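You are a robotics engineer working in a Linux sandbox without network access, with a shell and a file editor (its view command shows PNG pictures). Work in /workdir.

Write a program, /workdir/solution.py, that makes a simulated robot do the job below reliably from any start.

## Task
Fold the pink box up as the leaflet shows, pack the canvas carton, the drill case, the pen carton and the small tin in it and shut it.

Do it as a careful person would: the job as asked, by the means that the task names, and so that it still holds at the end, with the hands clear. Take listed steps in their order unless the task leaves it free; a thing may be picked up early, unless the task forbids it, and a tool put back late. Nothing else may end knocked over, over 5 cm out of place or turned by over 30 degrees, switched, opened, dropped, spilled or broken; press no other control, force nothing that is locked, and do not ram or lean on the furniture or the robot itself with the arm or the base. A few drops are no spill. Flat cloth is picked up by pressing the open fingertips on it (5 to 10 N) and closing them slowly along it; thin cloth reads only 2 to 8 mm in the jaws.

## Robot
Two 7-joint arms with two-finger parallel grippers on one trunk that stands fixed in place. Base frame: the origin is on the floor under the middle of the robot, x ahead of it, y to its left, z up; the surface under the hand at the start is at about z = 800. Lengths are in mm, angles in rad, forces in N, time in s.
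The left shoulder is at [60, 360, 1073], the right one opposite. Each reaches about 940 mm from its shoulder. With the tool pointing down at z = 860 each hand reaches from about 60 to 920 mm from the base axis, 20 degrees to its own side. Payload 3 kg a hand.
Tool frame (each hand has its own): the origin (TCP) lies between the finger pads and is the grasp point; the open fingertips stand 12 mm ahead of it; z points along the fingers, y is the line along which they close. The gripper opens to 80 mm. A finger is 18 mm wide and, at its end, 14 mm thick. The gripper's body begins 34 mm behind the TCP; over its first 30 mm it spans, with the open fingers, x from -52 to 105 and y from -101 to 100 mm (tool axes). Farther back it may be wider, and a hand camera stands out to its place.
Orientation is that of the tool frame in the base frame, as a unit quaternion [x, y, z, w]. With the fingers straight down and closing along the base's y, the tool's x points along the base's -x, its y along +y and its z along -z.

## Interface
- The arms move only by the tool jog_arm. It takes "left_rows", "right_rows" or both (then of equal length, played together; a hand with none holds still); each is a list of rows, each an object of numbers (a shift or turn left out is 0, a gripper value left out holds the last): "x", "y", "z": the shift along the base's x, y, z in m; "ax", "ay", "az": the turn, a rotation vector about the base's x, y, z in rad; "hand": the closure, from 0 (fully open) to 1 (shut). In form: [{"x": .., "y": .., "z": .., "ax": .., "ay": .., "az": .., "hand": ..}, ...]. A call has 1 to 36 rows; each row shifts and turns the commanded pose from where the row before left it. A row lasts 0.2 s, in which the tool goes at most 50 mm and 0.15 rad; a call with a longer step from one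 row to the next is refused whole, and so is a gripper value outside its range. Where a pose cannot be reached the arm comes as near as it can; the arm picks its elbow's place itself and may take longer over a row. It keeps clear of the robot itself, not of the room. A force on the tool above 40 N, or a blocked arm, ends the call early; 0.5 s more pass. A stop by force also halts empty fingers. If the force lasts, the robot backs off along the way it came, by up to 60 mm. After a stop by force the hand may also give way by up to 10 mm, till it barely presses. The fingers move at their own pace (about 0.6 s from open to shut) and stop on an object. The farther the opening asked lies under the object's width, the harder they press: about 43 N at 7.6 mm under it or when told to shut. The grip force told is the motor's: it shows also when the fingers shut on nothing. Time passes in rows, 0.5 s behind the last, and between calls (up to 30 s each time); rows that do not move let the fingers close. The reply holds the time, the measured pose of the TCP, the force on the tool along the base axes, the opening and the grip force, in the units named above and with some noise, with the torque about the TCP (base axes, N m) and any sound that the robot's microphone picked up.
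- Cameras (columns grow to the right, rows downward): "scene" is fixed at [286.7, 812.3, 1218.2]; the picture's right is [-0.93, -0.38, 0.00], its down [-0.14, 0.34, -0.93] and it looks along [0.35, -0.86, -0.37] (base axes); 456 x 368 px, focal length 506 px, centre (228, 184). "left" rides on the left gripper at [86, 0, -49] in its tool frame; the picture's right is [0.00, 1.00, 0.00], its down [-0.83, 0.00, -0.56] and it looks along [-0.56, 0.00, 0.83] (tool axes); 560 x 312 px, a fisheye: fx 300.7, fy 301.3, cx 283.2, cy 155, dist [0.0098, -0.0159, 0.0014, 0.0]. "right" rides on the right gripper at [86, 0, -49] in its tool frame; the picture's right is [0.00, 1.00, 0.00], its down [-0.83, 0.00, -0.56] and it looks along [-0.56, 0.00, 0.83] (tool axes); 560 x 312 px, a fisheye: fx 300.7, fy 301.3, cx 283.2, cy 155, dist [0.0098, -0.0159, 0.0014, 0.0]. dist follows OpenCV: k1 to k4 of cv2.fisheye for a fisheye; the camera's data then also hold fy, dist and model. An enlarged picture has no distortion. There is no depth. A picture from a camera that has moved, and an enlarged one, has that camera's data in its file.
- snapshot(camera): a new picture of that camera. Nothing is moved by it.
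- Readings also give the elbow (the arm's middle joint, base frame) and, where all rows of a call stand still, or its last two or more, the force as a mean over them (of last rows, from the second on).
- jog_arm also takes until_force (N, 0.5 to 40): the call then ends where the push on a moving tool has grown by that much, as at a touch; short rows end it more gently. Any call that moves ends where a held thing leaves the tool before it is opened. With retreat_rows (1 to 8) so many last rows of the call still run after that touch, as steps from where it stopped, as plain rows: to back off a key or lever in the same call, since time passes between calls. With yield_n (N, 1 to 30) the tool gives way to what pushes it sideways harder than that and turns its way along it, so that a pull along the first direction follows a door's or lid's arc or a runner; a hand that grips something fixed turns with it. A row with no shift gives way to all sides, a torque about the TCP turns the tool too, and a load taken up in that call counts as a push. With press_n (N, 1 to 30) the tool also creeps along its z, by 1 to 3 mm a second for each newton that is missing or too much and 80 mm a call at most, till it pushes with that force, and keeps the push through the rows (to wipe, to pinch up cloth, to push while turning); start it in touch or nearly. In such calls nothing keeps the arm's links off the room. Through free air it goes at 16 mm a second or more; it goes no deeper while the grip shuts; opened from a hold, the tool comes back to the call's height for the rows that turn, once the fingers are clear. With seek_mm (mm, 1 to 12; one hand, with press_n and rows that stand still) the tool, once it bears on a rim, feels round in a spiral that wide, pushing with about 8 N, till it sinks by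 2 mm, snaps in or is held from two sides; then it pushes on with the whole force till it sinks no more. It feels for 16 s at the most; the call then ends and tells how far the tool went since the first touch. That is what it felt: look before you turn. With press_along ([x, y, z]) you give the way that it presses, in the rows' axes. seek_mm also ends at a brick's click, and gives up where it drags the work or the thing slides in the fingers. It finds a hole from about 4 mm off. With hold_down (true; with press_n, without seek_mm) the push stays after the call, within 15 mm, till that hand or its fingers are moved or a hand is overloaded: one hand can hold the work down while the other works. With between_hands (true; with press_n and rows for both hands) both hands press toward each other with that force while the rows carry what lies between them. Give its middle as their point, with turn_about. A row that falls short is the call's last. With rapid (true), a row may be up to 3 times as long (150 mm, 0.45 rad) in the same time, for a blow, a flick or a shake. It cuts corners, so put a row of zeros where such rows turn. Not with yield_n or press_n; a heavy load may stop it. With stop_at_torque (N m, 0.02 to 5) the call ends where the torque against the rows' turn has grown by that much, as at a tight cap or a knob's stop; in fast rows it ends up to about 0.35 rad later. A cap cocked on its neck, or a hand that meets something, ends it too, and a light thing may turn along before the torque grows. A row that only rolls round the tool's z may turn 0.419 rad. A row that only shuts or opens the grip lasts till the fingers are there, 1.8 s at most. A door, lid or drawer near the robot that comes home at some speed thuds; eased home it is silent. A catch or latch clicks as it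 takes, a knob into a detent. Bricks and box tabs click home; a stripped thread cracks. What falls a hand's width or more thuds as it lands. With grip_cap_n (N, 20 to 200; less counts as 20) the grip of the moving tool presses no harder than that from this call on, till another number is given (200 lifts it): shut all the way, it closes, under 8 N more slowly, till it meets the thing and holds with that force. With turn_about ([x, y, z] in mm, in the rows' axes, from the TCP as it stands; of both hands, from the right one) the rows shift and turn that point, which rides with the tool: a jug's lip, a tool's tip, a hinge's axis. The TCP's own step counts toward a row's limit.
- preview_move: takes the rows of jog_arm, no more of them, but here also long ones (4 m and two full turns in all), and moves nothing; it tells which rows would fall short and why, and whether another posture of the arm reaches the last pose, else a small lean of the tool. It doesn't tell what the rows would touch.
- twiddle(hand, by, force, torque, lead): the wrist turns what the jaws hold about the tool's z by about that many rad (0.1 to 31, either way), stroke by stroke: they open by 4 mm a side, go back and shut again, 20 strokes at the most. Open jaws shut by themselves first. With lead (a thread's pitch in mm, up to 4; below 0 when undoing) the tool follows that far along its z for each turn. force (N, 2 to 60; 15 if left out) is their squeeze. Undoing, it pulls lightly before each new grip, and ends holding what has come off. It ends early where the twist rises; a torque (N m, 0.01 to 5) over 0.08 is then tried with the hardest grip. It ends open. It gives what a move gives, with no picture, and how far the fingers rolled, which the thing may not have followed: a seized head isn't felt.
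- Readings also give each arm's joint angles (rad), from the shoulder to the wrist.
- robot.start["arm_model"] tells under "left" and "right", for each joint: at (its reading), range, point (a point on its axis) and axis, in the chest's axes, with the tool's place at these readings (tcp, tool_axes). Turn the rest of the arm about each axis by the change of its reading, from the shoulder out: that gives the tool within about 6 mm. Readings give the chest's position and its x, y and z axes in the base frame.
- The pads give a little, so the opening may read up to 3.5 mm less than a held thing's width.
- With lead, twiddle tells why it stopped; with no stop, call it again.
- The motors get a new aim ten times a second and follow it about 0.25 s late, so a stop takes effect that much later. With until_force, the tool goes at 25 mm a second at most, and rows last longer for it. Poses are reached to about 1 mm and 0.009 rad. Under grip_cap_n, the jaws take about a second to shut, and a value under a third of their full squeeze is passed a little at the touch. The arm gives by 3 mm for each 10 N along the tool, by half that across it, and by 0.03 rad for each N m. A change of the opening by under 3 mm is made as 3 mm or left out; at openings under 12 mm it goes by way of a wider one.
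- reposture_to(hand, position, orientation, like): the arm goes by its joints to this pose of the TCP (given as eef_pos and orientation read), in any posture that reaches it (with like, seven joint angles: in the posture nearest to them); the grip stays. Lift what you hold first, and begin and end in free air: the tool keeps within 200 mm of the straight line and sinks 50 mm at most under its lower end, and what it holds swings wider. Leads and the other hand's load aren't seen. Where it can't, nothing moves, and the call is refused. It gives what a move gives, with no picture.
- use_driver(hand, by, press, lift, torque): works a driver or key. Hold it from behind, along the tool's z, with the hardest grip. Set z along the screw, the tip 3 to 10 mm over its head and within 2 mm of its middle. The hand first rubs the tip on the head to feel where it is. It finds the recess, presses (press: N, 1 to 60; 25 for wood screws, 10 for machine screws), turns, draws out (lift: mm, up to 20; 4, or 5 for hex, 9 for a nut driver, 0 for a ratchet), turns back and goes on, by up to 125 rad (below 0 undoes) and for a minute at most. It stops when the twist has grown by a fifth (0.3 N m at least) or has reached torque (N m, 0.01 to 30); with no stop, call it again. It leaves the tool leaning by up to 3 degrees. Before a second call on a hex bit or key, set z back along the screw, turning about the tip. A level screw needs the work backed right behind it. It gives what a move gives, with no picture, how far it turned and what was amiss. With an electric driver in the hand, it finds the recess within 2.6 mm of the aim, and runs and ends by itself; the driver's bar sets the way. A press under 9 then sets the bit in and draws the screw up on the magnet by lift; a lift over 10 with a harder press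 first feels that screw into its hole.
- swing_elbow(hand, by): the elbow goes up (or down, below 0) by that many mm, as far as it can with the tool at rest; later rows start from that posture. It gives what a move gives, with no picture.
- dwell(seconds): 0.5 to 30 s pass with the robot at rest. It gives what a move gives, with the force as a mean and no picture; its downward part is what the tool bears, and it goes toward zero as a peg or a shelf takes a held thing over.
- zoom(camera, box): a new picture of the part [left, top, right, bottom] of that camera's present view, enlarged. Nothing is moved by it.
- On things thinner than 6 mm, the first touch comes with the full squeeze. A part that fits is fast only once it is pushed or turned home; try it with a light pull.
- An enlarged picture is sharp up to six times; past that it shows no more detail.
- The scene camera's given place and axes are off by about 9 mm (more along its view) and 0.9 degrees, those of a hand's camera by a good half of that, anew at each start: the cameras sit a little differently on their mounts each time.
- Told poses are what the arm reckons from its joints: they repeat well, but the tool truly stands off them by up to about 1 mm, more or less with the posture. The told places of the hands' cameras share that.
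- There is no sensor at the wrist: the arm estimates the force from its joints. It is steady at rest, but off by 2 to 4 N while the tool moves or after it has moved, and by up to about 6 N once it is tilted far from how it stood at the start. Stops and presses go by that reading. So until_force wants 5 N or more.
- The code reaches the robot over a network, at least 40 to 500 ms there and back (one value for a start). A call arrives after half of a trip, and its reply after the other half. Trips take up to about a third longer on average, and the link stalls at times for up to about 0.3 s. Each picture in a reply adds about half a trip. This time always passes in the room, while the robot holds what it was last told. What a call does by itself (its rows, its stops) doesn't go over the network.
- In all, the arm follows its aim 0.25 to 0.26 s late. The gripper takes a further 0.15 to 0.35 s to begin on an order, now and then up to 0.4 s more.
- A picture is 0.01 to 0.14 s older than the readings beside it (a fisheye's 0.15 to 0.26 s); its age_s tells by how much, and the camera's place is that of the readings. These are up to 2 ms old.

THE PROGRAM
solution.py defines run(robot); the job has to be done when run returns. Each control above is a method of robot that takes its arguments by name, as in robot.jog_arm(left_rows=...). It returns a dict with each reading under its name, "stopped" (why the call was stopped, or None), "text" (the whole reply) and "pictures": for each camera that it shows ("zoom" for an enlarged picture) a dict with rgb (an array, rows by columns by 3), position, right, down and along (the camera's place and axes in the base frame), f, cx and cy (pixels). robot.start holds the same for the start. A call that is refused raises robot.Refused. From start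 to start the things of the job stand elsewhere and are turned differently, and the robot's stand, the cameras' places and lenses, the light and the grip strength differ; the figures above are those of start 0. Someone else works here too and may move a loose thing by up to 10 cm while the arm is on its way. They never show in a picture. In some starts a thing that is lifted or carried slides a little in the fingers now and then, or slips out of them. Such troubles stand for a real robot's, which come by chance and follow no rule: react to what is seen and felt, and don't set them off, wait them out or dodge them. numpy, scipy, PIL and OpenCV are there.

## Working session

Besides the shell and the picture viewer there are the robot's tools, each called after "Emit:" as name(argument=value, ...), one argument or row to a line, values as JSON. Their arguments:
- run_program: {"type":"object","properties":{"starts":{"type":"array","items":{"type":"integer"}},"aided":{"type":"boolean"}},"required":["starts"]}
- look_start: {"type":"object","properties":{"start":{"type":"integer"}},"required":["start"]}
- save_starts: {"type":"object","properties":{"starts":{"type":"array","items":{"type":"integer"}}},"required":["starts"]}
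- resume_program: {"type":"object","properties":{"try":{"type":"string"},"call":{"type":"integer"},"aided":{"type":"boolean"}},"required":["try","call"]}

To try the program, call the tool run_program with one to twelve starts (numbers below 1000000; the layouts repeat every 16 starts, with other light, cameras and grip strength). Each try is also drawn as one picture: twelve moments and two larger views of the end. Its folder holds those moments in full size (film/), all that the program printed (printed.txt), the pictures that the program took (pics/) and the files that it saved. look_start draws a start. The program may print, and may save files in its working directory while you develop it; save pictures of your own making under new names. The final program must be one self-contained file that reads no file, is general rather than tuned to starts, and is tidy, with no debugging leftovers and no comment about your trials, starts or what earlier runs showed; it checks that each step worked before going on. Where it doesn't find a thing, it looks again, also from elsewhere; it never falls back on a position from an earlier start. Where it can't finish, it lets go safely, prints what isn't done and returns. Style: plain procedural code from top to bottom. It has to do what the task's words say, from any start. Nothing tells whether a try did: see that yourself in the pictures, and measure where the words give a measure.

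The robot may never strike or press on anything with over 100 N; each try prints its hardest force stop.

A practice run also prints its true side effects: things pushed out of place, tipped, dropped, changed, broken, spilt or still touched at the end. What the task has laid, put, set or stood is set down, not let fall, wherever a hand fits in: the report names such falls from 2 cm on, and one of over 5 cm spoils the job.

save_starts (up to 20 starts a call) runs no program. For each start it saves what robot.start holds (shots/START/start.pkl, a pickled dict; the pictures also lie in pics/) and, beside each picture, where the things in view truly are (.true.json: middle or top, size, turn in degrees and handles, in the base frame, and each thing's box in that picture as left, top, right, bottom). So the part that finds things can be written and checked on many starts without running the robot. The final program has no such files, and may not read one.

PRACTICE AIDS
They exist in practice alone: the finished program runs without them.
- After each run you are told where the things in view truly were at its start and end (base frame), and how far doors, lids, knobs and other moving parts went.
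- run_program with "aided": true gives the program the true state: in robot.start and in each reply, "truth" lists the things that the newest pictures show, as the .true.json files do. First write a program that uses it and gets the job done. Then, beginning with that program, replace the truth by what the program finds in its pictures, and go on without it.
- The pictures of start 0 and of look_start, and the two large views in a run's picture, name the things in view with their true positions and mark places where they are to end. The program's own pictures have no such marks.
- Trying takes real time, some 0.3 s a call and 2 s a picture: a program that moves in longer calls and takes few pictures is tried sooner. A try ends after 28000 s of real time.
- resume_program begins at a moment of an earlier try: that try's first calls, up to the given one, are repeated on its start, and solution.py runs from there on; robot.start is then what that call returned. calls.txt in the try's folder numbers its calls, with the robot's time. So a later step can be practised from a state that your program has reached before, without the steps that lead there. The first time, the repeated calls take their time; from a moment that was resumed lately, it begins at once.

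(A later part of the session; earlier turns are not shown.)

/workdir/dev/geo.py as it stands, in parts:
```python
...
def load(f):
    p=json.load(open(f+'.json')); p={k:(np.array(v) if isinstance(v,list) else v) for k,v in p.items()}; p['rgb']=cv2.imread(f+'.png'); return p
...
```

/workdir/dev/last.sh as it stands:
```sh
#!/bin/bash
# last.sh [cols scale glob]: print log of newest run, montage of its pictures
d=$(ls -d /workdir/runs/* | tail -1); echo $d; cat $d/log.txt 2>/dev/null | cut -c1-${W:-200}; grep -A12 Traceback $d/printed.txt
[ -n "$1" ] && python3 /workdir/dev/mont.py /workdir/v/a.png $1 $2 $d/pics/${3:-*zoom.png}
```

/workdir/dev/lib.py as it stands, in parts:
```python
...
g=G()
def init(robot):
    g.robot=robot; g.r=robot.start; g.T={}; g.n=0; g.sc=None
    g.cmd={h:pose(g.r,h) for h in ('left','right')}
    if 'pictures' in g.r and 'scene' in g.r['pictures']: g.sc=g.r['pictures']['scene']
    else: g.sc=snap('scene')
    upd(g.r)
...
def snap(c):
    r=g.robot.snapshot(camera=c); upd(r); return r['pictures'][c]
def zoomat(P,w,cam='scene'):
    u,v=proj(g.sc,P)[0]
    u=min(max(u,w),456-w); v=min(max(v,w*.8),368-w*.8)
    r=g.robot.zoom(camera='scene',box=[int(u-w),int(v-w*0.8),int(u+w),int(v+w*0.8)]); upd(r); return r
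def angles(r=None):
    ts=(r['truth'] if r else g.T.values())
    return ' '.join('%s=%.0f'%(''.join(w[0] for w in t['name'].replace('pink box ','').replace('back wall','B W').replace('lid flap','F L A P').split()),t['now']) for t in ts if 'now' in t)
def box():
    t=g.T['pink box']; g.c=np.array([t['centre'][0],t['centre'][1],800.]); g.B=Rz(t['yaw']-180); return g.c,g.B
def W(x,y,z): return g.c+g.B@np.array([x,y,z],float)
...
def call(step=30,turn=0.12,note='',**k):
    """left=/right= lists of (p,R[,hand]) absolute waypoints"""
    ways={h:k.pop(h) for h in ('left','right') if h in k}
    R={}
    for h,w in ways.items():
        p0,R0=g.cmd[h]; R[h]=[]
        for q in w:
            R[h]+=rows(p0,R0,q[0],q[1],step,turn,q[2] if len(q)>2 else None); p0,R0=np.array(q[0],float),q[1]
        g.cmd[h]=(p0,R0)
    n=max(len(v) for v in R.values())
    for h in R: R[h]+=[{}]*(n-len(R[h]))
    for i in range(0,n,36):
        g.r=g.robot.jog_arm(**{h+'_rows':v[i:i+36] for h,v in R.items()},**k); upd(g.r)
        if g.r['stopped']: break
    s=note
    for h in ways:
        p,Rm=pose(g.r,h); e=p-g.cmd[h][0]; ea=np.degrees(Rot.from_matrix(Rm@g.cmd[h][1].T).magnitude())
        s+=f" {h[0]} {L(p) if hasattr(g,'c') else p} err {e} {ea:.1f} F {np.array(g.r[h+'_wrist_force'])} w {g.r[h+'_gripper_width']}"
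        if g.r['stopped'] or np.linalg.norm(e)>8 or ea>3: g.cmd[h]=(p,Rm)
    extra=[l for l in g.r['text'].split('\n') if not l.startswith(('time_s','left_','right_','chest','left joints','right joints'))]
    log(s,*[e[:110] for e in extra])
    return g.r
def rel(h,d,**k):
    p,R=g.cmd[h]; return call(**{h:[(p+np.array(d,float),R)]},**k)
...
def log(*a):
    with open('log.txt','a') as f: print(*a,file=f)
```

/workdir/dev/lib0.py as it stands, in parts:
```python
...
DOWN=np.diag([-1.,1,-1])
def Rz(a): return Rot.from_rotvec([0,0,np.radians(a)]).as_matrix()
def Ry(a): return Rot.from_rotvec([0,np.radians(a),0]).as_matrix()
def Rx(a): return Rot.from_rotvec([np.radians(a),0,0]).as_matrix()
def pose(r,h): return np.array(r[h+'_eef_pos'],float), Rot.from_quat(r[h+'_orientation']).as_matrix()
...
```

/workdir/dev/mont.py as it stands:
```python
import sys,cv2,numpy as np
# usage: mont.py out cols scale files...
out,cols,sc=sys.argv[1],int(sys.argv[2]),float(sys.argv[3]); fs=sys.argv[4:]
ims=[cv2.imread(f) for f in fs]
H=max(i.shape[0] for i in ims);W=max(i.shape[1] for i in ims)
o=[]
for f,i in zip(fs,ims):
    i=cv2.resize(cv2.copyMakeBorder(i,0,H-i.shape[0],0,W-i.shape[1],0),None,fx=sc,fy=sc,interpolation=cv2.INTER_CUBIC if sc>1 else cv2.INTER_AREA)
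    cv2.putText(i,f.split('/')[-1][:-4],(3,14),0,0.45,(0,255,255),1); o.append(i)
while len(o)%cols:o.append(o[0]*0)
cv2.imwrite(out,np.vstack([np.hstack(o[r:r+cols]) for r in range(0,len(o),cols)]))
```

Emit:
run_program(
  starts=[13],
  aided=true,
)

```text
start 13: the program ran to its end; ended at 42 s after 28 calls; force stops 6, the hardest at 55 N; side effects: none; picture: runs/009_start13/film.png
truly, at the start (base frame, mm): pink box middle [660.0, -290.0, 801.0], turned -174.0 degrees; canvas carton middle [636.0, 262.0, 810.0], turned 89.0 degrees; pink box inside top [660.0, -291.0, 803.0], turned -174.0 degrees; drill case middle [639.0, -19.0, 810.0], turned -80.0 degrees; pen carton middle [564.0, 200.0, 809.0], turned 103.0 degrees; small tin middle [653.0, 150.0, 809.0], turned 172.0 degrees; pink box right side middle [542.0, -302.0, 801.0], turned to 0.0 degrees (shut 90.0, open 0.0); pink box front wall middle [648.0, -177.0, 801.0], turned to -0.0 degrees (shut 90.0, open 0.0); pink box back wall middle [672.0, -402.0, 801.0], turned to -0.0 degrees (shut 90.0, open 0.0); pink box right front ear middle [531.0, -190.0, 801.0], turned to -0.0 degrees (shut 90.0, open 0.0); pink box right back ear middle [554.0, -414.0, 801.0], turned to 0.0 degrees (shut 90.0, open 0.0); pink box wall top middle [645.0, -147.0, 801.0], turned to -0.0 degrees (shut 90.0, open 0.0); pink box left side middle [777.0, -277.0, 801.0], turned to 0.0 degrees (shut 90.0, open 0.0); pink box inner wall middle [642.0, -118.0, 801.0], turned to -0.0 degrees (shut 90.0, open 0.0); pink box left front ear middle [765.0, -165.0, 801.0], turned to -0.0 degrees (shut 90.0, open 0.0); pink box left back ear middle [789.0, -389.0, 801.0], turned to 0.0 degrees (shut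 90.0, open 0.0)
truly, at the end (base frame, mm): pink box middle [656.0, -287.0, 802.0], turned -174.0 degrees; canvas carton middle [636.0, 262.0, 810.0], turned 89.0 degrees; pink box inside top [656.0, -289.0, 803.0], turned -174.0 degrees; drill case middle [639.0, -19.0, 810.0], turned -80.0 degrees; pen carton middle [564.0, 200.0, 809.0], turned 103.0 degrees; small tin middle [653.0, 150.0, 809.0], turned 172.0 degrees; pink box left side middle [773.0, -274.0, 802.0], turned to 0.1 degrees (shut 90.0, open 0.0); pink box left back ear middle [785.0, -386.0, 802.0], turned to 0.0 degrees (shut 90.0, open 0.0); pink box left front ear middle [761.0, -162.0, 802.0], turned to 0.1 degrees (shut 90.0, open 0.0); pink box back wall middle [668.0, -400.0, 802.0], turned to -0.0 degrees (shut 90.0, open 0.0); pink box front wall middle [644.0, -174.0, 802.0], turned to 0.0 degrees (shut 90.0, open 0.0); pink box wall top middle [640.0, -145.0, 802.0], turned to 0.0 degrees (shut 90.0, open 0.0); pink box inner wall middle [637.0, -115.0, 802.0], turned to -0.0 degrees (shut 90.0, open 0.0); pink box left lid wing middle [787.0, -499.0, 802.0], turned to 0.0 degrees (shut 90.0, open 0.0); pink box right side middle [538.0, -300.0, 802.0], turned to 0.0 degrees (shut 90.0, open 0.0); pink box lid middle [680.0, -507.0, 801.0], turned to 0.0 degrees (shut 90.0, open 0.0)
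truly, parts that move: pink box right side turns from 90 (shut) to 0 (open) degrees: 0 at the start, 0 to 0 on the way, 0 at the end; pink box front wall turns from 90 (shut) to 0 (open) degrees: -0 at the start, -0 to -0 on the way, 0 at the end; pink box back wall turns from 90 (shut) to 0 (open) degrees: -0 at the start, -0 to -0 on the way, -0 at the end; pink box right front ear turns from 90 (shut) to 0 (open) degrees: -0 at the start, -0 to -0 on the way, -0 at the end; pink box right back ear turns from 90 (shut) to 0 (open) degrees: 0 at the start, 0 to 0 on the way, 0 at the end; pink box wall top turns from 90 (shut) to 0 (open) degrees: -0 at the start, -0 to -0 on the way, 0 at the end; pink box left side turns from 90 (shut) to 0 (open) degrees: 0 at the start, 0 to 0.1 on the way, 0.1 at the end; pink box inner wall turns from 90 (shut) to 0 (open) degrees: -0 at the start, -0 to -0 on the way, -0 at the end
```

```bash
cd /workdir; W=140 dev/last.sh 5 0.7
```

```text
/workdir/runs/009_start13
 r [111.2  -0.8  19.7] err [ 0.5 -0.8  0.3] 0.2 F [-0.6  1.8  4.6] w 80.0
 r [111.2  -0.8  14.1] err [ 0.5 -0.8  4.7] 0.1 F [-1.2  1.6  3.7] w 80.0 stopped in row 5 (right hand): the force on the tool changed by as
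 r [111.4  -0.8  13.7] err [ 0.7 -0.7 14.3] 0.5 F [-10.8  -1.9  27.3] w 79.6
 r [113.1  -0.8  13.9] err [ 2.6 -0.6 13.5] 0.7 F [-0.3  2.2  6.6] w 80.0 stops so far: 1, the hardest at 48 N stopped in row 1 (right hand)
 r [112.9  -0.8  13.8] err [ 2.4 -0.6 13.4] 0.6 F [-3.6  0.5 28.7] w 76.4 stops so far: 1, the hardest at 48 N
76 ls=0 lbe=0 lfe=0 BW=0 fw=0 wt=0 iw=-0 llw=0 rs=0 tsd=0 [663.0, -289.0, 801.0] 1.7 [-0.28, 0.6, 0.13]
 r [113.  -1.  14.] err [ 2.5 -0.8 13.6] 0.9 F [-0.5  2.6  9.2] w 73.4 stops so far: 2, the hardest at 54 N stopped in row 1 (right hand): t
 r [112.9  -1.   13.9] err [ 2.4 -0.8 13.5] 0.4 F [ 0.7 -0.7 29.8] w 73.4 stops so far: 2, the hardest at 54 N
73 ls=0 lbe=0 lfe=0 BW=0 fw=0 wt=0 iw=-0 llw=0 rs=0 tsd=0 [663.0, -289.0, 801.0] 0.5 [-0.25, 0.96, -0.01]
 r [113.3  -1.2  14.1] err [ 2.8 -1.  13.6] 0.8 F [1.4 1.6 8.5] w 70.3 stops so far: 3, the hardest at 54 N stopped in row 1 (right hand): t
 r [112.7  -1.2  13.8] err [ 2.2 -1.  13.3] 0.7 F [-0.8 -0.8 30.3] w 71.3 stops so far: 3, the hardest at 54 N
70 ls=0 lbe=0 lfe=0 BW=0 fw=0 wt=0 iw=-0 llw=0 rs=0 tsd=0 [663.0, -289.0, 801.0] 2.9 [-0.43, 0.86, 0.07]
 r [111.8  -1.2  16.9] err [ 4.2 -0.8 11.6] 2.4 F [-1.3  2.   8.9] w 67.4 stops so far: 4, the hardest at 55 N stopped in row 3 (right hand)
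5 ls=0 lbe=0 lfe=0 BW=0 fw=0 wt=0 iw=-0 llw=0 rs=0 tsd=0 [660.0, -289.0, 801.0] 0.6 [-0.26, 0.51, -0.06]
 r [108.   -1.   21.3] err [ 3.5 -0.6 12.4] 0.4 F [ 2.5  0.1 24.7] w 63.6 stops so far: 4, the hardest at 55 N
10 ls=0 lbe=0 lfe=0 BW=0 fw=0 wt=0 iw=-0 llw=0 rs=0 l=-0 [661.0, -288.0, 801.0] 0.1 [-0.53, 0.87, 0.02]
 r [102.   -1.3  27.7] err [ 3.1 -1.  12.3] 1.0 F [-1.5  1.1 11.1] w 60.2 stops so far: 5, the hardest at 55 N stopped in row 4 (right hand)
20 ls=0 lbe=0 lfe=0 BW=0 fw=0 wt=-0 iw=-0 rs=0 llw=0 l=-0 [660.0, -289.0, 801.0] 0.0 [0.02, 0.3, 0.05]
 r [96.4 -1.1 31.3] err [ 2.8 -0.8 11.8] 0.7 F [ 4.4 -2.  28. ] w 56.6 stops so far: 5, the hardest at 55 N
28 ls=0 lbe=0 lfe=0 BW=0 fw=0 wt=0 iw=-0 rs=0 llw=0 l=-0 [661.0, -288.0, 801.0] 0.1 [-0.27, 0.91, 0.05]
 r [93.5 -1.6 35.9] err [ 4.6 -1.1 14.1] 1.0 F [-1.2 -0.2 11.3] w 57.8 stops so far: 6, the hardest at 55 N stopped in row 2 (right hand): t
34 ls=0 lbe=0 lfe=0 BW=0 fw=0 wt=0 iw=-0 rs=0 llw=0 l=-0 [660.0, -289.0, 801.0] 0.1 [-0.01, 0.41, 0.29]
 r [90.3 -0.4 35.1] err [ 1.3 -0.3 -0.7] 0.2 F [ 2.2 -1.4 10.6] w 53.9 stops so far: 6, the hardest at 55 N
 r [100.9   1.1  42.4] err [ 1.3  1.2 -0.4] 0.2 F [ 3.3 -0.7 11.3] w 79.0 stops so far: 6, the hardest at 55 N
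 r [99.6  0.1 58.8] err [ 0.1  0.1 -4. ] 0.3 F [-0.3 -0.2  1.5] w 79.9 stops so far: 6, the hardest at 55 N
free ls=0 lbe=0 lfe=0 BW=-0 fw=0 wt=0 iw=-0 llw=0 rs=0 l=0 [656.0, -287.0, 802.0] 0.1 [-0.11, 0.13, 0.12]
later ls=0 lbe=0 lfe=0 BW=-0 fw=0 wt=0 iw=-0 llw=0 rs=0 l=0 [656.0, -287.0, 802.0] 0.1 [-0.11, 0.13, 0.12]
```

View /workdir/v/a.png

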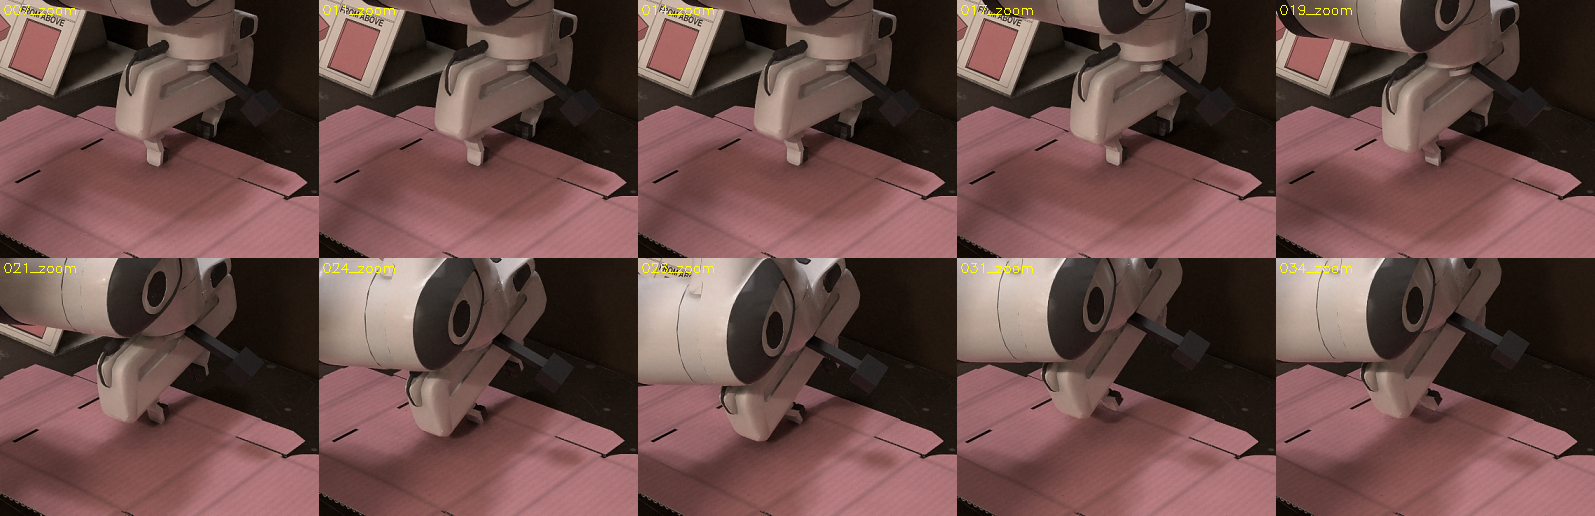

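```bash
cd /workdir; python3 - <<'E'
s=open('dev/lib.py').read()
s=s.replace("        if g.r['stopped'] or np.linalg.norm(e)>8 or ea>3: g.cmd[h]=(p,Rm)\n","")
s=s.replace("    extra=[l","    if g.r['stopped'] or 'short' in g.r['text']:\n        for h in g.cmd: g.cmd[h]=pose(g.r,h)\n    extra=[l")
open('dev/lib.py','w').write(s)
E
cat > solution.py <<'E'
import sys; sys.path.insert(0,'/workdir/dev')
from lib import *
def run(robot):
    init(robot); box(); B=g.B
    Lf=53.25
    def P(a,phi,w,dz,s=1,Y=0):
        # outer corner of finger A at a inside the hinge, hand rolled by phi
        R=B@Ry(-s*phi)@Rz(90)@DOWN
        n=B@Ry(-s*phi)@np.array([s,0,0.])
        return (W(s*(91.5-a),Y,3+dz)+n*(w/2+12.9)-R[:,2]*12.3,R,1-w/80)
    call(right=[P(36,-1.5,80,60),P(36,-1.5,80,6)])
    call(right=[P(36,-1.5,80,-11)],step=3)
    def st(n): log(n,angles(zoomat(W(80,0,30),70)),g.T['pink box']['centre'],g.r['right_gripper_force'],g.r['right_torque'])
    for w in (76,72,68,64):
        call(right=[P(36-(80-w)/2,-1.5,w,-11)]*3); st(w)
    for phi,w in ((5,60),(10,57),(20,53),(28,49)):
        call(right=[P(26,phi,w,-11)],turn=0.03); st(phi)
    call(right=[P(26,28,49,0)])
    call(right=[P(26,28,80,0)]);call(right=[P(26,28,80,20)]); st('free')
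    robot.dwell(seconds=10); st('later')
E
```

```text
(no output)
```

Emit:
run_program(
  starts=[13],
  aided=true,
)

```text
start 13: the program ran to its end; ended at 37 s after 24 calls; force stops 0; side effects: none; picture: runs/010_start13/film.png
truly, at the start (base frame, mm): pink box middle [660.0, -290.0, 801.0], turned -174.0 degrees; canvas carton middle [636.0, 262.0, 810.0], turned 89.0 degrees; pink box inside top [660.0, -291.0, 803.0], turned -174.0 degrees; drill case middle [639.0, -19.0, 810.0], turned -80.0 degrees; pen carton middle [564.0, 200.0, 809.0], turned 103.0 degrees; small tin middle [653.0, 150.0, 809.0], turned 172.0 degrees; pink box right side middle [542.0, -302.0, 801.0], turned to 0.0 degrees (shut 90.0, open 0.0); pink box front wall middle [648.0, -177.0, 801.0], turned to -0.0 degrees (shut 90.0, open 0.0); pink box back wall middle [672.0, -402.0, 801.0], turned to -0.0 degrees (shut 90.0, open 0.0); pink box right front ear middle [531.0, -190.0, 801.0], turned to -0.0 degrees (shut 90.0, open 0.0); pink box right back ear middle [554.0, -414.0, 801.0], turned to 0.0 degrees (shut 90.0, open 0.0); pink box wall top middle [645.0, -147.0, 801.0], turned to -0.0 degrees (shut 90.0, open 0.0); pink box left side middle [777.0, -277.0, 801.0], turned to 0.0 degrees (shut 90.0, open 0.0); pink box inner wall middle [642.0, -118.0, 801.0], turned to -0.0 degrees (shut 90.0, open 0.0); pink box left front ear middle [765.0, -165.0, 801.0], turned to -0.0 degrees (shut 90.0, open 0.0); pink box left back ear middle [789.0, -389.0, 801.0], turned to 0.0 degrees (shut 90.0, open 0.0)
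truly, at the end (base frame, mm): pink box middle [652.0, -290.0, 802.0], turned -173.0 degrees; canvas carton middle [636.0, 262.0, 810.0], turned 89.0 degrees; pink box inside top [653.0, -292.0, 803.0], turned -173.0 degrees; drill case middle [639.0, -19.0, 810.0], turned -80.0 degrees; pen carton middle [564.0, 200.0, 809.0], turned 103.0 degrees; small tin middle [653.0, 150.0, 809.0], turned 172.0 degrees; pink box left side middle [770.0, -277.0, 802.0], turned to 0.0 degrees (shut 90.0, open 0.0); pink box left back ear middle [783.0, -389.0, 802.0], turned to 0.0 degrees (shut 90.0, open 0.0); pink box left front ear middle [757.0, -165.0, 802.0], turned to 0.0 degrees (shut 90.0, open 0.0); pink box back wall middle [665.0, -403.0, 802.0], turned to -0.0 degrees (shut 90.0, open 0.0); pink box front wall middle [639.0, -178.0, 802.0], turned to 0.0 degrees (shut 90.0, open 0.0); pink box wall top middle [636.0, -148.0, 802.0], turned to -0.0 degrees (shut 90.0, open 0.0); pink box inner wall middle [633.0, -119.0, 802.0], turned to -0.0 degrees (shut 90.0, open 0.0); pink box left lid wing middle [785.0, -501.0, 802.0], turned to 0.0 degrees (shut 90.0, open 0.0); pink box right side middle [535.0, -304.0, 802.0], turned to 0.0 degrees (shut 90.0, open 0.0); pink box lid middle [678.0, -510.0, 801.0], turned to 0.0 degrees (shut 90.0, open 0.0)
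truly, parts that move: pink box right side turns from 90 (shut) to 0 (open) degrees: 0 at the start, 0 to 0 on the way, 0 at the end; pink box front wall turns from 90 (shut) to 0 (open) degrees: -0 at the start, -0 to -0 on the way, 0 at the end; pink box back wall turns from 90 (shut) to 0 (open) degrees: -0 at the start, -0 to -0 on the way, -0 at the end; pink box right front ear turns from 90 (shut) to 0 (open) degrees: -0 at the start, -0 to -0 on the way, -0 at the end; pink box right back ear turns from 90 (shut) to 0 (open) degrees: 0 at the start, 0 to 0 on the way, 0 at the end; pink box wall top turns from 90 (shut) to 0 (open) degrees: -0 at the start, -0 to -0 on the way, -0 at the end; pink box left side turns from 90 (shut) to 0 (open) degrees: 0 at the start, 0 to 14.8 on the way, 0 at the end; pink box inner wall turns from 90 (shut) to 0 (open) degrees: -0 at the start, -0 to -0 on the way, -0 at the end
```

```bash
cd /workdir; W=140 dev/last.sh 5 0.7
```

```text
/workdir/runs/010_start13
 r [108.7  -0.5  20.8] err [ 0.1 -0.5  0.9] 0.1 F [-0.6  1.7  4.5] w 80.0
 r [108.9  -0.4  13.7] err [ 0.2 -0.4 10.8] 0.1 F [-7.7 -0.3 20.7] w 80.0
 r [109.2  -0.3  13.8] err [ 0.5 -0.3 10.8] 0.3 F [-7.1  0.9 20.5] w 76.0
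76 ls=0 lbe=0 lfe=0 BW=0 fw=0 wt=0 iw=0 llw=0 rs=-0 tsd=0 [662.0, -289.0, 801.0] 0.0 [-0.32, 0.17, 0.07]
 r [109.5  -0.4  13.9] err [ 0.8 -0.4 10.9] 0.3 F [-6.   1.  20.2] w 73.2
72 ls=-0 lbe=0 lfe=0 BW=0 fw=0 wt=0 iw=0 llw=0 rs=0 tsd=0 [662.0, -289.0, 801.0] 4.7 [-0.35, 0.06, 0.13]
 r [109.9  -0.4  13.9] err [ 1.2 -0.3 10.8] 0.4 F [-2.1  2.2 19.4] w 69.8
68 ls=0 lbe=0 lfe=0 BW=0 fw=0 wt=-0 iw=-0 llw=0 rs=0 tsd=0 [660.0, -290.0, 801.0] 6.7 [-0.45, 0.43, 0.08]
 r [110.4  -0.1  13.8] err [ 1.7  0.  10.7] 0.4 F [-1.5  2.5 19.1] w 64.9
64 ls=0 lbe=0 lfe=-0 BW=0 fw=0 wt=-0 iw=-0 llw=0 rs=0 tsd=0 [658.0, -290.0, 801.0] 3.9 [-0.32, 0.54, 0.07]
 r [108.6   0.   17.8] err [1.4 0.2 9.8] 0.6 F [ 1.9  1.6 15.2] w 61.3
5 ls=8 lbe=0 lfe=-0 BW=0 fw=0 wt=-0 iw=-0 llw=0 rs=0 tsd=0 [656.0, -290.0, 801.0] 5.2 [-0.34, 0.66, 0.05]
 r [107.2  -0.1  21.2] err [3.  0.2 9.9] 0.4 F [ 6.2  1.6 14.4] w 60.1
10 ls=15 lbe=0 lfe=-0 BW=0 fw=0 wt=-0 iw=-0 llw=0 rs=0 tsd=0 [656.0, -290.0, 801.0] 13.3 [-0.33, 0.83, 0.03]
 r [99.5  0.4 26.9] err [1.1 0.5 9.9] 0.1 F [ 2.2  0.2 13.9] w 51.7
20 ls=0 lbe=0 lfe=0 BW=0 fw=0 wt=-0 iw=-0 rs=0 llw=0 l=-0 [655.0, -290.0, 801.0] 0.1 [-0.21, 0.55, 0.23]
 r [94.7  0.5 30.2] err [1.9 0.7 9.8] 0.2 F [ 3.5  1.2 14.9] w 47.8
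28 ls=0 lbe=0 lfe=0 BW=0 fw=0 wt=-0 iw=-0 rs=0 llw=0 l=-0 [655.0, -290.0, 801.0] 0.1 [-0.46, 0.44, 0.09]
 r [91.9  0.3 32.2] err [-0.8  0.2  0.8] 0.2 F [0.6 1.6 2.1] w 48.8
 r [105.6   0.2  40.3] err [-0.9  0.1  1.6] 0.2 F [-0.5  0.9  0.4] w 79.8
 r [105.5  -0.1  59.7] err [-1.  -0.2  1. ] 0.2 F [2.5 2.  1.1] w 79.8
free ls=0 lbe=0 lfe=0 BW=-0 fw=0 wt=-0 iw=-0 llw=0 rs=0 l=0 [652.0, -290.0, 802.0] 0.1 [-0.21, 0.37, -0.05]
later ls=0 lbe=0 lfe=0 BW=-0 fw=0 wt=-0 iw=-0 llw=0 rs=0 l=0 [652.0, -290.0, 802.0] 0.1 [-0.21, 0.37, -0.05]
```

```bash
cd /workdir; cat > solution.py <<'E'
import sys; sys.path.insert(0,'/workdir/dev')
from lib import *
def run(robot):
    init(robot); box(); B=g.B
    R=B@DOWN
    call(right=[(W(0,-50,60),R,0),(W(0,-50,20),R,0)])
    rel('right',[0,0,-10],step=3)
    p=g.cmd['right'][0]
    call(right=[(p+[-42,0,0],DOWN)],step=5,turn=0.015)
    rel('right',[0,0,40]); snap('scene'); box(); B=g.B; log(g.T['pink box'])
    RL=Rz(-45)@Ry(-25)@DOWN
    def at(th,r):
        R=B@Ry(-max(60-th*.55,-20))@DOWN; t=np.radians(th)
        return (W(-91.5-r*np.cos(t)-1.5*np.sin(t),-20,1.5+r*np.sin(t)-1.5*np.cos(t))-R@[-8.6,0,12.3],R,1)
    call(left=[(W(40,50,120),RL,1),(W(40,50,22),RL,1)],right=[at(30,90)])
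    rel('left',[0,0,-14],step=3)
    call(right=[at(0,90),at(-15,75),at(-15,46)],step=10)
    last=-15
    def a(): 
        r=zoomat(W(-110,-20,20),50); return g.T['right side']['now'],g.T['pink box']['centre'],g.T['pink box']['tilt']
    for th in (8,15,25,35,50,70,90,110,130,150):
        call(right=[at(t,46) for t in np.arange(last+5,th+1,2.5)],step=10); s1=a()
        last=max(-15,th-75)
        call(right=[at(t,46) for t in np.arange(th,last-1,-10)],step=15); s2=a()
        log('@',th,s1,s2)
E
```

```text
(no output)
```

Emit:
run_program(
  starts=[13],
  aided=true,
)

```text
start 13: the program ran to its end; ended at 83 s after 52 calls; force stops 0; side effects: kit box is still touched; picture: runs/011_start13/film.png
truly, at the start (base frame, mm): pink box middle [660.0, -290.0, 801.0], turned -174.0 degrees; canvas carton middle [636.0, 262.0, 810.0], turned 89.0 degrees; pink box inside top [660.0, -291.0, 803.0], turned -174.0 degrees; drill case middle [639.0, -19.0, 810.0], turned -80.0 degrees; pen carton middle [564.0, 200.0, 809.0], turned 103.0 degrees; small tin middle [653.0, 150.0, 809.0], turned 172.0 degrees; pink box right side middle [542.0, -302.0, 801.0], turned to 0.0 degrees (shut 90.0, open 0.0); pink box front wall middle [648.0, -177.0, 801.0], turned to -0.0 degrees (shut 90.0, open 0.0); pink box back wall middle [672.0, -402.0, 801.0], turned to -0.0 degrees (shut 90.0, open 0.0); pink box right front ear middle [531.0, -190.0, 801.0], turned to -0.0 degrees (shut 90.0, open 0.0); pink box right back ear middle [554.0, -414.0, 801.0], turned to 0.0 degrees (shut 90.0, open 0.0); pink box wall top middle [645.0, -147.0, 801.0], turned to -0.0 degrees (shut 90.0, open 0.0); pink box left side middle [777.0, -277.0,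 801.0], turned to 0.0 degrees (shut 90.0, open 0.0); pink box inner wall middle [642.0, -118.0, 801.0], turned to -0.0 degrees (shut 90.0, open 0.0); pink box left front ear middle [765.0, -165.0, 801.0], turned to -0.0 degrees (shut 90.0, open 0.0); pink box left back ear middle [789.0, -389.0, 801.0], turned to 0.0 degrees (shut 90.0, open 0.0)
truly, at the end (base frame, mm): pink box middle [631.0, -292.0, 802.0], turned -177.0 degrees; canvas carton middle [636.0, 262.0, 810.0], turned 89.0 degrees; pink box inside top [631.0, -294.0, 803.0], turned -177.0 degrees; drill case middle [639.0, -19.0, 810.0], turned -80.0 degrees; pen carton middle [564.0, 200.0, 809.0], turned 103.0 degrees; small tin middle [653.0, 150.0, 809.0], turned 172.0 degrees; pink box front wall middle [624.0, -179.0, 802.0], turned to 0.4 degrees (shut 90.0, open 0.0); pink box right side middle [513.0, -299.0, 801.0], turned to -0.3 degrees (shut 90.0, open 0.0); pink box left side middle [749.0, -285.0, 802.0], turned to 0.1 degrees (shut 90.0, open 0.0); pink box left front ear middle [742.0, -173.0, 802.0], turned to 0.4 degrees (shut 90.0, open 0.0); pink box wall top middle [622.0, -149.0, 802.0], turned to 0.0 degrees (shut 90.0, open 0.0); pink box right back ear middle [519.0, -411.0, 801.0], turned to 0.0 degrees (shut 90.0, open 0.0); pink box inner wall middle [621.0, -120.0, 802.0], turned to -0.0 degrees (shut 90.0, open 0.0); pink box right front ear middle [506.0, -186.0, 801.0], turned to 0.0 degrees (shut 90.0, open 0.0); pink box back wall middle [637.0, -405.0, 802.0], turned to -0.1 degrees (shut 90.0, open 0.0); pink box left back ear middle [755.0, -398.0, 802.0], turned to 0.0 degrees (shut 90.0, open 0.0)
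truly, parts that move: pink box right side turns from 90 (shut) to 0 (open) degrees: 0 at the start, -7 to 0 on the way, -0.3 at the end; pink box front wall turns from 90 (shut) to 0 (open) degrees: -0 at the start, -0 to 0.5 on the way, 0.4 at the end; pink box back wall turns from 90 (shut) to 0 (open) degrees: -0 at the start, -0.7 to -0 on the way, -0.1 at the end; pink box right front ear turns from 90 (shut) to 0 (open) degrees: -0 at the start, -0 to -0 on the way, 0 at the end; pink box right back ear turns from 90 (shut) to 0 (open) degrees: 0 at the start, 0 to 0 on the way, 0 at the end; pink box wall top turns from 90 (shut) to 0 (open) degrees: -0 at the start, -0 to -0 on the way, 0 at the end; pink box left side turns from 90 (shut) to 0 (open) degrees: 0 at the start, 0 to 0.2 on the way, 0.1 at the end; pink box inner wall turns from 90 (shut) to 0 (open) degrees: -0 at the start, -0 to -0 on the way, -0 at the end
```

```bash
cd /workdir; W=140 dev/last.sh 7 0.5
```

```text
/workdir/runs/011_start13
 r [  0.2 -50.5  20.5] err [ 0.3 -0.5  0.5] 0.3 F [1.1 1.4 1.9] w 80.0
 r [  0.6 -50.2  15.1] err [ 0.6 -0.2  5.1] 0.2 F [-3.3  1.4 13.4] w 80.0
 r [-40.1 -45.5  15.3] err [1.7 0.3 5.3] 0.2 F [ 1.4  1.8 10.1] w 80.0
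 r [-42.4 -45.6  50.3] err [-0.6 -0.1  0.3] 0.2 F [-1.9  1.7  0.9] w 80.0
{'name': 'pink box', 'centre': [630.0, -289.0, 802.0], 'size': [183.0, 173.0, 3.0], 'yaw': -176.0, 'tilt': 0, 'foot_top_z': [800.0, 803.0]}
 l [39.3 49.3 22.5] err [-0.6 -0.8  0.5] 0.2 F [0.1 1.2 2.4] w 0.0 r [-185.3  -20.    48.1] err [-0.4 -0.1 -0.1] 0.2 F [1.1 2.  2.1] w 0.0
 l [40.8 48.6 17.2] err [ 0.9 -1.4  9.2] 0.5 F [-3.6  5.2 14.5] w 0.0
 r [-189.9  -20.2   31.4] err [-39.6  -3.   46.7] 19.3 F [1.4 1.8 1.7] w 0.0 right hand out of reach, approached as far as the arm can: row 
 r [-189.9  -19.7   31.2] err [-37.6  -2.3  25.4] 6.9 F [1.5 1.5 1.6] w 0.0 right hand out of reach, approached as far as the arm can: row 1
 r [-188.   -19.4   30.7] err [-37.1  -2.   43.2] 17.7 F [1.1 1.7 2.9] w 0.0 right hand out of reach, approached as far as the arm can: row 
@ 8 (0.0, [631.0, -291.0, 801.0], 0) (0.0, [631.0, -291.0, 801.0], 0)
 r [-188.1  -19.6   30.8] err [-36.8  -2.2  18. ] 2.8 F [1.1 1.7 3. ] w 0.0 right hand out of reach, approached as far as the arm can: row 1
 r [-184.9  -19.5   29.7] err [-34.7  -2.   45. ] 19.3 F [-0.2  1.9  3.1] w 0.0 right hand out of reach, approached as far as the arm can: r
@ 15 (0.0, [631.0, -291.0, 801.0], 0) (0.0, [631.0, -291.0, 801.0], 0)
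 r [-185.   -19.6   29.7] err [-36.3  -2.2   7.8] 2.7 F [-0.1  2.   3.1] w 0.0 right hand out of reach, approached as far as the arm can: ro
 r [-149.9  -20.2   17.3] err [ 0.3 -0.2 32.6] 18.6 F [0.5 0.1 3.5] w 0.0 right hand out of reach, approached as far as the arm can: row 4 (
@ 25 (0.0, [631.0, -291.0, 801.0], 0) (0.0, [631.0, -291.0, 801.0], 0)
 r [-150.   -20.2   17.3] err [ -5.4  -0.6 -13.1] 8.8 F [0.5 0.  3.6] w 0.0 right hand out of reach, approached as far as the arm can: row 1
 r [-149.9  -19.7   16.1] err [ 0.2  0.3 31.4] 18.6 F [-0.8  2.3  2.4] w 0.0 right hand out of reach, approached as far as the arm can: row 
@ 35 (0.0, [631.0, -291.0, 801.0], 0) (0.0, [631.0, -291.0, 801.0], 0)
 r [-150.   -19.6   16. ] err [-13.9  -0.6 -25.5] 17.1 F [-0.8  2.3  2.3] w 0.0 right hand out of reach, approached as far as the arm can: r
 r [-150.5  -20.2   16.8] err [ 0.8 -0.1 27.5] 15.8 F [2.6 0.1 2.4] w 0.0 right hand out of reach, approached as far as the arm can: row 7 (
@ 50 (0.0, [631.0, -291.0, 801.0], 0) (0.0, [631.0, -291.0, 801.0], 0)
 r [-150.2  -19.7   16.8] err [-29.   -1.7 -35.7] 28.2 F [2.4 0.4 2. ] w 0.0 right hand out of reach, approached as far as the arm can: row 
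 r [-124.5  -19.8   47.2] err [27.9  2.2 48.5] 34.7 F [0.5 1.6 0.3] w 0.0 the right forearm leant on something, up to 16 N stops so far: 1 s
@ 70 (0.0, [631.0, -291.0, 801.0], 0) (0.0, [631.0, -290.0, 801.0], 0)
 r [-131.2  -20.5   17.2] err [-27.5  -2.4 -40.8] 31.2 F [-1.5  2.1  3.5] w 0.0 stops so far: 1
 r [-143.6  -19.2   13.4] err [ 6.5  1.2 -4. ] 1.0 F [1.5 3.9 5.7] w 0.0 right hand out of reach, approached as far as the arm can: row 3 (r
@ 90 (-2.2, [631.0, -290.0, 802.0], 0) (-7.0, [628.0, -291.0, 802.0], 0)
 r [-124.8  -21.    50.7] err [-38.9  -3.8  -6.9] 23.9 F [-1.8  1.   2. ] w 0.0 stops so far: 1
 r [-168.5  -20.7   41. ] err [-26.3  -2.5   6.7] 13.5 F [0.3 2.6 3.5] w 0.0 right hand out of reach, approached as far as the arm can: row 
@ 110 (-0.7, [629.0, -291.0, 802.0], 0) (-0.6, [629.0, -291.0, 802.0], 0)
 r [-125.   -21.1   49.9] err [-55.7  -5.   -1.6] 35.8 F [-0.2  3.9  1.4] w 0.0 stops so far: 1
 r [-169.9  -21.6   54. ] err [-40.7  -4.4   6.4] 25.7 F [1.2 2.8 0.8] w 0.0 right hand out of reach, approached as far as the arm can: row 
@ 130 (-0.5, [630.0, -292.0, 802.0], 0) (-0.5, [630.0, -292.0, 802.0], 0)
 r [-124.8  -19.6   50.4] err [-68.3  -4.4  10.1] 43.9 F [-1.3  0.8  2.8] w 0.0 stops so far: 1
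 r [-172.5  -19.4   67.9] err [-59.7  -3.6  11.9] 38.4 F [0.6 1.1 1. ] w 0.0 right hand out of reach, approached as far as the arm can: row 
@ 150 (-0.4, [630.0, -292.0, 802.0], 0) (-0.3, [631.0, -292.0, 802.0], 0)
```

View /workdir/v/a.png

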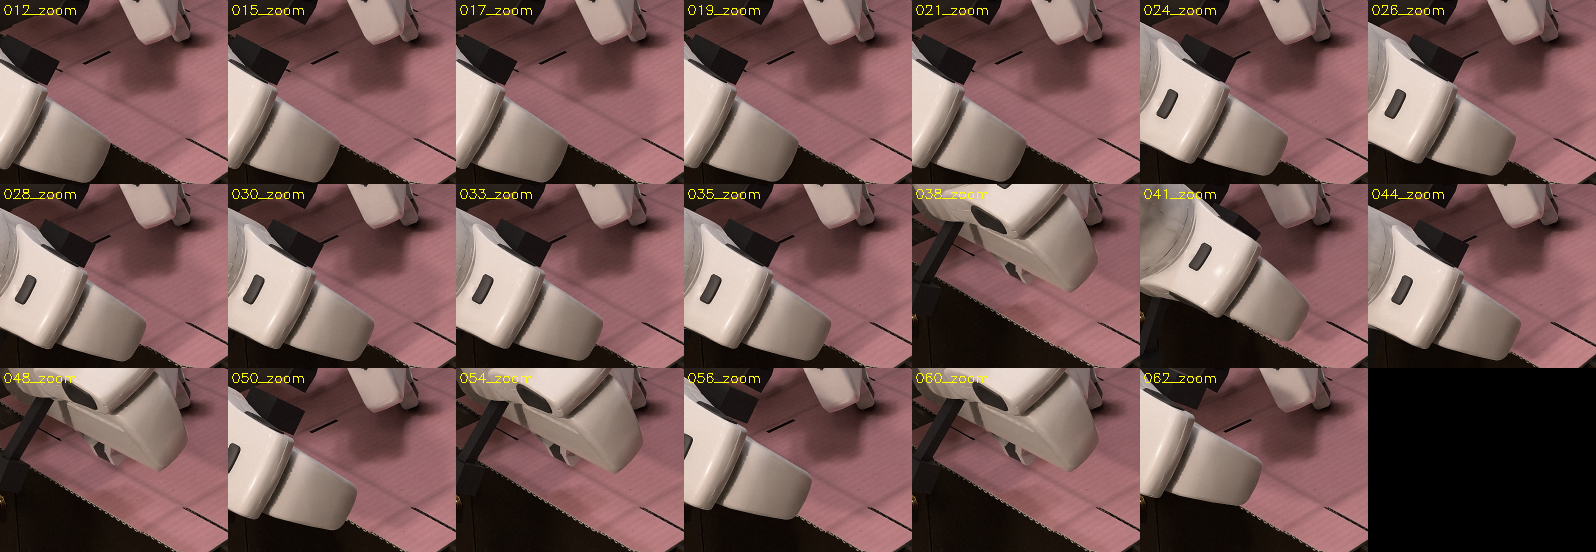

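```bash
cd /workdir; cat > dev/kin.py <<'E'
import numpy as np,pickle
from scipy.spatial.transform import Rotation as Rot
from lib0 import *
M=pickle.load(open('/workdir/shots/0/start.pkl','rb'))['arm_model']
CH=np.array([0,0,1073.])
def rod(a,t):
    K=np.array([[0,-a[2],a[1]],[a[2],0,-a[0]],[-a[1],a[0],0]]); return np.eye(3)+np.sin(t)*K+(1-np.cos(t))*K@K
A={h:dict(at=np.array(m['at']),pt=np.array(m['point'])+CH,ax=np.array(m['axis'])/np.linalg.norm(m['axis'],axis=1)[:,None],tcp=np.array(m['tcp'])+CH,R=Rot.from_matrix(np.array(m['tool_axes']).T).as_matrix(),lim=np.array(m['range'])) for h,m in M.items()}
def fk(h,q):
    a=A[h];R=np.eye(3);t=np.zeros(3);P=[];X=[]
    for i in range(7):
        P.append(R@a['pt'][i]+t);X.append(R@a['ax'][i])
        Q=rod(a['ax'][i],q[i]-a['at'][i]); t=R@(a['pt'][i]-Q@a['pt'][i])+t; R=R@Q
    return R@a['tcp']+t,R@a['R'],np.array(P),np.array(X)
def ik(h,p,R,q=None,n=80):
    a=A[h]; q=np.array(a['at'] if q is None else q,float)
    for it in range(n):
        p0,R0,P,X=fk(h,q)
        e=np.r_[(p-p0)/300,Rot.from_matrix(R@R0.T).as_rotvec()]
        if np.linalg.norm(e)<5e-4: break
        J=np.vstack([np.cross(X,p0-P).T/300,X.T])
        for k in range(2):
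            d=J.T@np.linalg.solve(J@J.T+1e-3*np.eye(6),e)
            bad=((q<=a['lim'][:,0])&(d<0))|((q>=a['lim'][:,1])&(d>0))
            if not bad.any():break
            J[:,bad]=0
        q=np.clip(q+d*min(1,0.2/np.abs(d).max()),a['lim'][:,0],a['lim'][:,1])
    return q,np.linalg.norm(e)*300
def margin(h,q):
    l=A[h]['lim'];m=np.minimum(q-l[:,0],l[:,1]-q);return m.min(),int(m.argmin())+1
if __name__=='__main__':
    print(fk('right',[0.045, 0.305, 0.023, 2.475, -0.031, 0.361, -0.005])[0],fk('left',[0.627, 1.309, 0.208, 0.764, -0.23, 0.649, 0.003])[0])
    # tilt limits (deg) in four directions
    for h,pts in (('right',[(x,y) for y in (-100,-300,-550) for x in (450,500,600,700,800,860)]),('left',[(x,y) for y in (-100,-200,-300) for x in (500,600,700)])):
        for x,y in pts:
            out=[]
            for name,f in (('point+x',lambda a:Ry(-a)),('-x',Ry),('+y',Rx),('-y',lambda a:Rx(-a))):
                q=None;ok=[]
                for a in range(0,91,5):
                    q,e=ik(h,np.array([x,y,830.]),f(a)@DOWN,q,40)
                    if e<2 and fk(h,q)[2][3][2]>1000: ok.append(a)
                out.append(f'{name}:{ok[0]}..{ok[-1]}' if ok else name+':none')
            print(h,x,y,*out)
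E
cd dev; python3 kin.py; grep -m2 "out of reach" ../runs/011_start13/log.txt | cut -c80-
```

```text
[ 533.52535445 -326.077406    812.74787182] [ 710.73716926 -218.38848162  817.99724269]
right 450 -100 point+x:0..65 -x:0..90 +y:0..90 -y:0..90
right 500 -100 point+x:0..70 -x:0..90 +y:0..90 -y:0..90
right 600 -100 point+x:0..55 -x:0..60 +y:0..90 -y:0..90
right 700 -100 point+x:0..75 -x:0..30 +y:0..90 -y:0..65
right 800 -100 point+x:0..75 -x:0..5 +y:0..90 -y:0..15
right 860 -100 point+x:15..70 -x:none +y:none -y:none
right 450 -300 point+x:0..30 -x:0..90 +y:0..90 -y:0..90
right 500 -300 point+x:0..30 -x:0..90 +y:0..90 -y:0..90
right 600 -300 point+x:0..35 -x:0..70 +y:0..90 -y:0..90
right 700 -300 point+x:0..45 -x:0..40 +y:0..90 -y:0..90
right 800 -300 point+x:0..55 -x:0..15 +y:0..90 -y:0..70
right 860 -300 point+x:0..60 -x:0..0 +y:0..40 -y:0..15
right 450 -550 point+x:0..90 -x:0..90 +y:0..90 -y:0..90
right 500 -550 point+x:0..40 -x:0..90 +y:0..90 -y:0..90
right 600 -550 point+x:0..45 -x:0..65 +y:0..90 -y:0..90
right 700 -550 point+x:0..50 -x:0..35 +y:0..90 -y:0..90
right 800 -550 point+x:0..65 -x:0..10 +y:0..35 -y:0..90
right 860 -550 point+x:5..80 -x:none +y:none -y:25..50
left 500 -100 point+x:0..80 -x:0..60 +y:0..60 -y:0..90
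left 600 -100 point+x:0..75 -x:0..30 +y:0..35 -y:0..90
left 700 -100 point+x:0..75 -x:0..5 +y:0..5 -y:0..90
left 500 -200 point+x:0..85 -x:0..35 +y:0..30 -y:0..90
left 600 -200 point+x:0..80 -x:0..10 +y:0..10 -y:0..90
left 700 -200 point+x:20..20 -x:none +y:none -y:none
left 500 -300 point+x:0..85 -x:0..5 +y:0..5 -y:0..90
left 600 -300 point+x:25..25 -x:none +y:none -y:20..20
left 700 -300 point+x:none -x:none +y:none -y:none
ght hand out of reach, approached as far as the arm can: row 3 (row 3: joint 5 at its end (1 is at the shoul
ht hand out of reach, approached as far as the arm can: row 1 (row 1: joint 5 at its end (1 is at the shoul
```

```bash
cd /workdir
cat > solution.py <<'E'
import sys; sys.path.insert(0,'/workdir/dev')
from lib import *
def run(robot):
    init(robot); box(); B=g.B
    RL=Rz(-45)@Ry(-25)@DOWN
    def at(th,r):
        R=B@Ry(-min(27,27-(th-60)*.5))@DOWN; t=np.radians(th)
        return (W(-91.5-r*np.cos(t)-1.5*np.sin(t),-40,1.5+r*np.sin(t)-1.5*np.cos(t))-R@[-8.6,0,12.3],R,1)
    call(left=[(W(60,65,120),RL,1),(W(60,65,22),RL,1)],right=[at(30,90)])
    rel('left',[0,0,-18],step=3)
    call(right=[at(0,90),at(-20,75),at(-20,46)],step=10)
    last=-20
    def a(): 
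        r=zoomat(W(-110,-20,20),50); return g.T['right side']['now'],g.T['pink box']['centre'],g.T['pink box']['tilt']
    for th in (0,10,20,35,50,70,90,110,130,150):
        call(right=[at(t,46) for t in np.arange(last+5,th+1,2.5)],step=10); s1=a()
        last=max(-20,th-75)
        call(right=[at(t,46) for t in np.arange(th,last-1,-5)],step=15); s2=a()
        log('@',th,s1,s2)
E
cat runs/011_start13/calls.txt | head -8
```

```text
1 2.7 s jog_arm
2 4.2 s jog_arm
3 6.8 s jog_arm
4 7.9 s jog_arm
5 8.2 s snapshot
6 14.8 s jog_arm
7 16.5 s jog_arm
8 17.9 s jog_arm
```

Emit:
resume_program(
  try="011_start13",
  call=5,
  aided=true,
)

```text
start 13: the program ran to its end; ended at 119 s after 46 calls; force stops 2, the hardest at 49 N; side effects: kit box is still touched; kit box right side is still touched; picture: runs/012_start13/film.png
truly, at the start (base frame, mm): pink box middle [660.0, -290.0, 801.0], turned -174.0 degrees; canvas carton middle [636.0, 262.0, 810.0], turned 89.0 degrees; pink box inside top [660.0, -291.0, 803.0], turned -174.0 degrees; drill case middle [639.0, -19.0, 810.0], turned -80.0 degrees; pen carton middle [564.0, 200.0, 809.0], turned 103.0 degrees; small tin middle [653.0, 150.0, 809.0], turned 172.0 degrees; pink box right side middle [542.0, -302.0, 801.0], turned to 0.0 degrees (shut 90.0, open 0.0); pink box front wall middle [648.0, -177.0, 801.0], turned to -0.0 degrees (shut 90.0, open 0.0); pink box back wall middle [672.0, -402.0, 801.0], turned to -0.0 degrees (shut 90.0, open 0.0); pink box right front ear middle [531.0, -190.0, 801.0], turned to -0.0 degrees (shut 90.0, open 0.0); pink box right back ear middle [554.0, -414.0, 801.0], turned to 0.0 degrees (shut 90.0, open 0.0); pink box wall top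 middle [645.0, -147.0, 801.0], turned to -0.0 degrees (shut 90.0, open 0.0); pink box left side middle [777.0, -277.0, 801.0], turned to 0.0 degrees (shut 90.0, open 0.0); pink box inner wall middle [642.0, -118.0, 801.0], turned to -0.0 degrees (shut 90.0, open 0.0); pink box left front ear middle [765.0, -165.0, 801.0], turned to -0.0 degrees (shut 90.0, open 0.0); pink box left back ear middle [789.0, -389.0, 801.0], turned to 0.0 degrees (shut 90.0, open 0.0)
truly, at the end (base frame, mm): pink box middle [684.0, -285.0, 801.0], turned -169.0 degrees; canvas carton middle [636.0, 262.0, 810.0], turned 89.0 degrees; pink box inside top [684.0, -287.0, 803.0], turned -169.0 degrees; drill case middle [639.0, -19.0, 810.0], turned -80.0 degrees; pen carton middle [564.0, 200.0, 809.0], turned 103.0 degrees; small tin middle [653.0, 150.0, 809.0], turned 172.0 degrees; pink box right side middle [585.0, -305.0, 826.0], turned to 69.4 degrees (shut 90.0, open 0.0); pink box front wall middle [662.0, -174.0, 802.0], turned to 0.0 degrees (shut 90.0, open 0.0); pink box wall top middle [656.0, -145.0, 802.0], turned to -0.0 degrees (shut 90.0, open 0.0); pink box right back ear middle [607.0, -415.0, 826.0], turned to 0.0 degrees (shut 90.0, open 0.0); pink box left front ear middle [778.0, -152.0, 802.0], turned to 0.0 degrees (shut 90.0, open 0.0); pink box inner wall middle [651.0, -116.0, 802.0], turned to -0.0 degrees (shut 90.0, open 0.0); pink box left side middle [800.0, -262.0, 802.0], turned to 1.1 degrees (shut 90.0, open 0.0); pink box right front ear middle [563.0, -194.0, 826.0], turned to 0.0 degrees (shut 90.0, open 0.0); pink box back wall middle [706.0, -396.0, 801.0], turned to -0.0 degrees (shut 90.0, open 0.0); pink box left back ear middle [822.0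, -373.0, 802.0], turned to 0.0 degrees (shut 90.0, open 0.0)
truly, parts that move: pink box right side turns from 90 (shut) to 0 (open) degrees: 0 at the start, 0 to 116.9 on the way, 69.4 at the end; pink box front wall turns from 90 (shut) to 0 (open) degrees: -0 at the start, -0 to 0.4 on the way, 0 at the end; pink box back wall turns from 90 (shut) to 0 (open) degrees: -0 at the start, -0 to 0.5 on the way, -0 at the end; pink box right front ear turns from 90 (shut) to 0 (open) degrees: -0 at the start, -0 to -0 on the way, 0 at the end; pink box right back ear turns from 90 (shut) to 0 (open) degrees: 0 at the start, 0 to 0 on the way, 0 at the end; pink box wall top turns from 90 (shut) to 0 (open) degrees: -0 at the start, -0 to -0 on the way, -0 at the end; pink box left side turns from 90 (shut) to 0 (open) degrees: 0 at the start, 0 to 1.7 on the way, 1.1 at the end; pink box inner wall turns from 90 (shut) to 0 (open) degrees: -0 at the start, -0 to -0 on the way, -0 at the end
```

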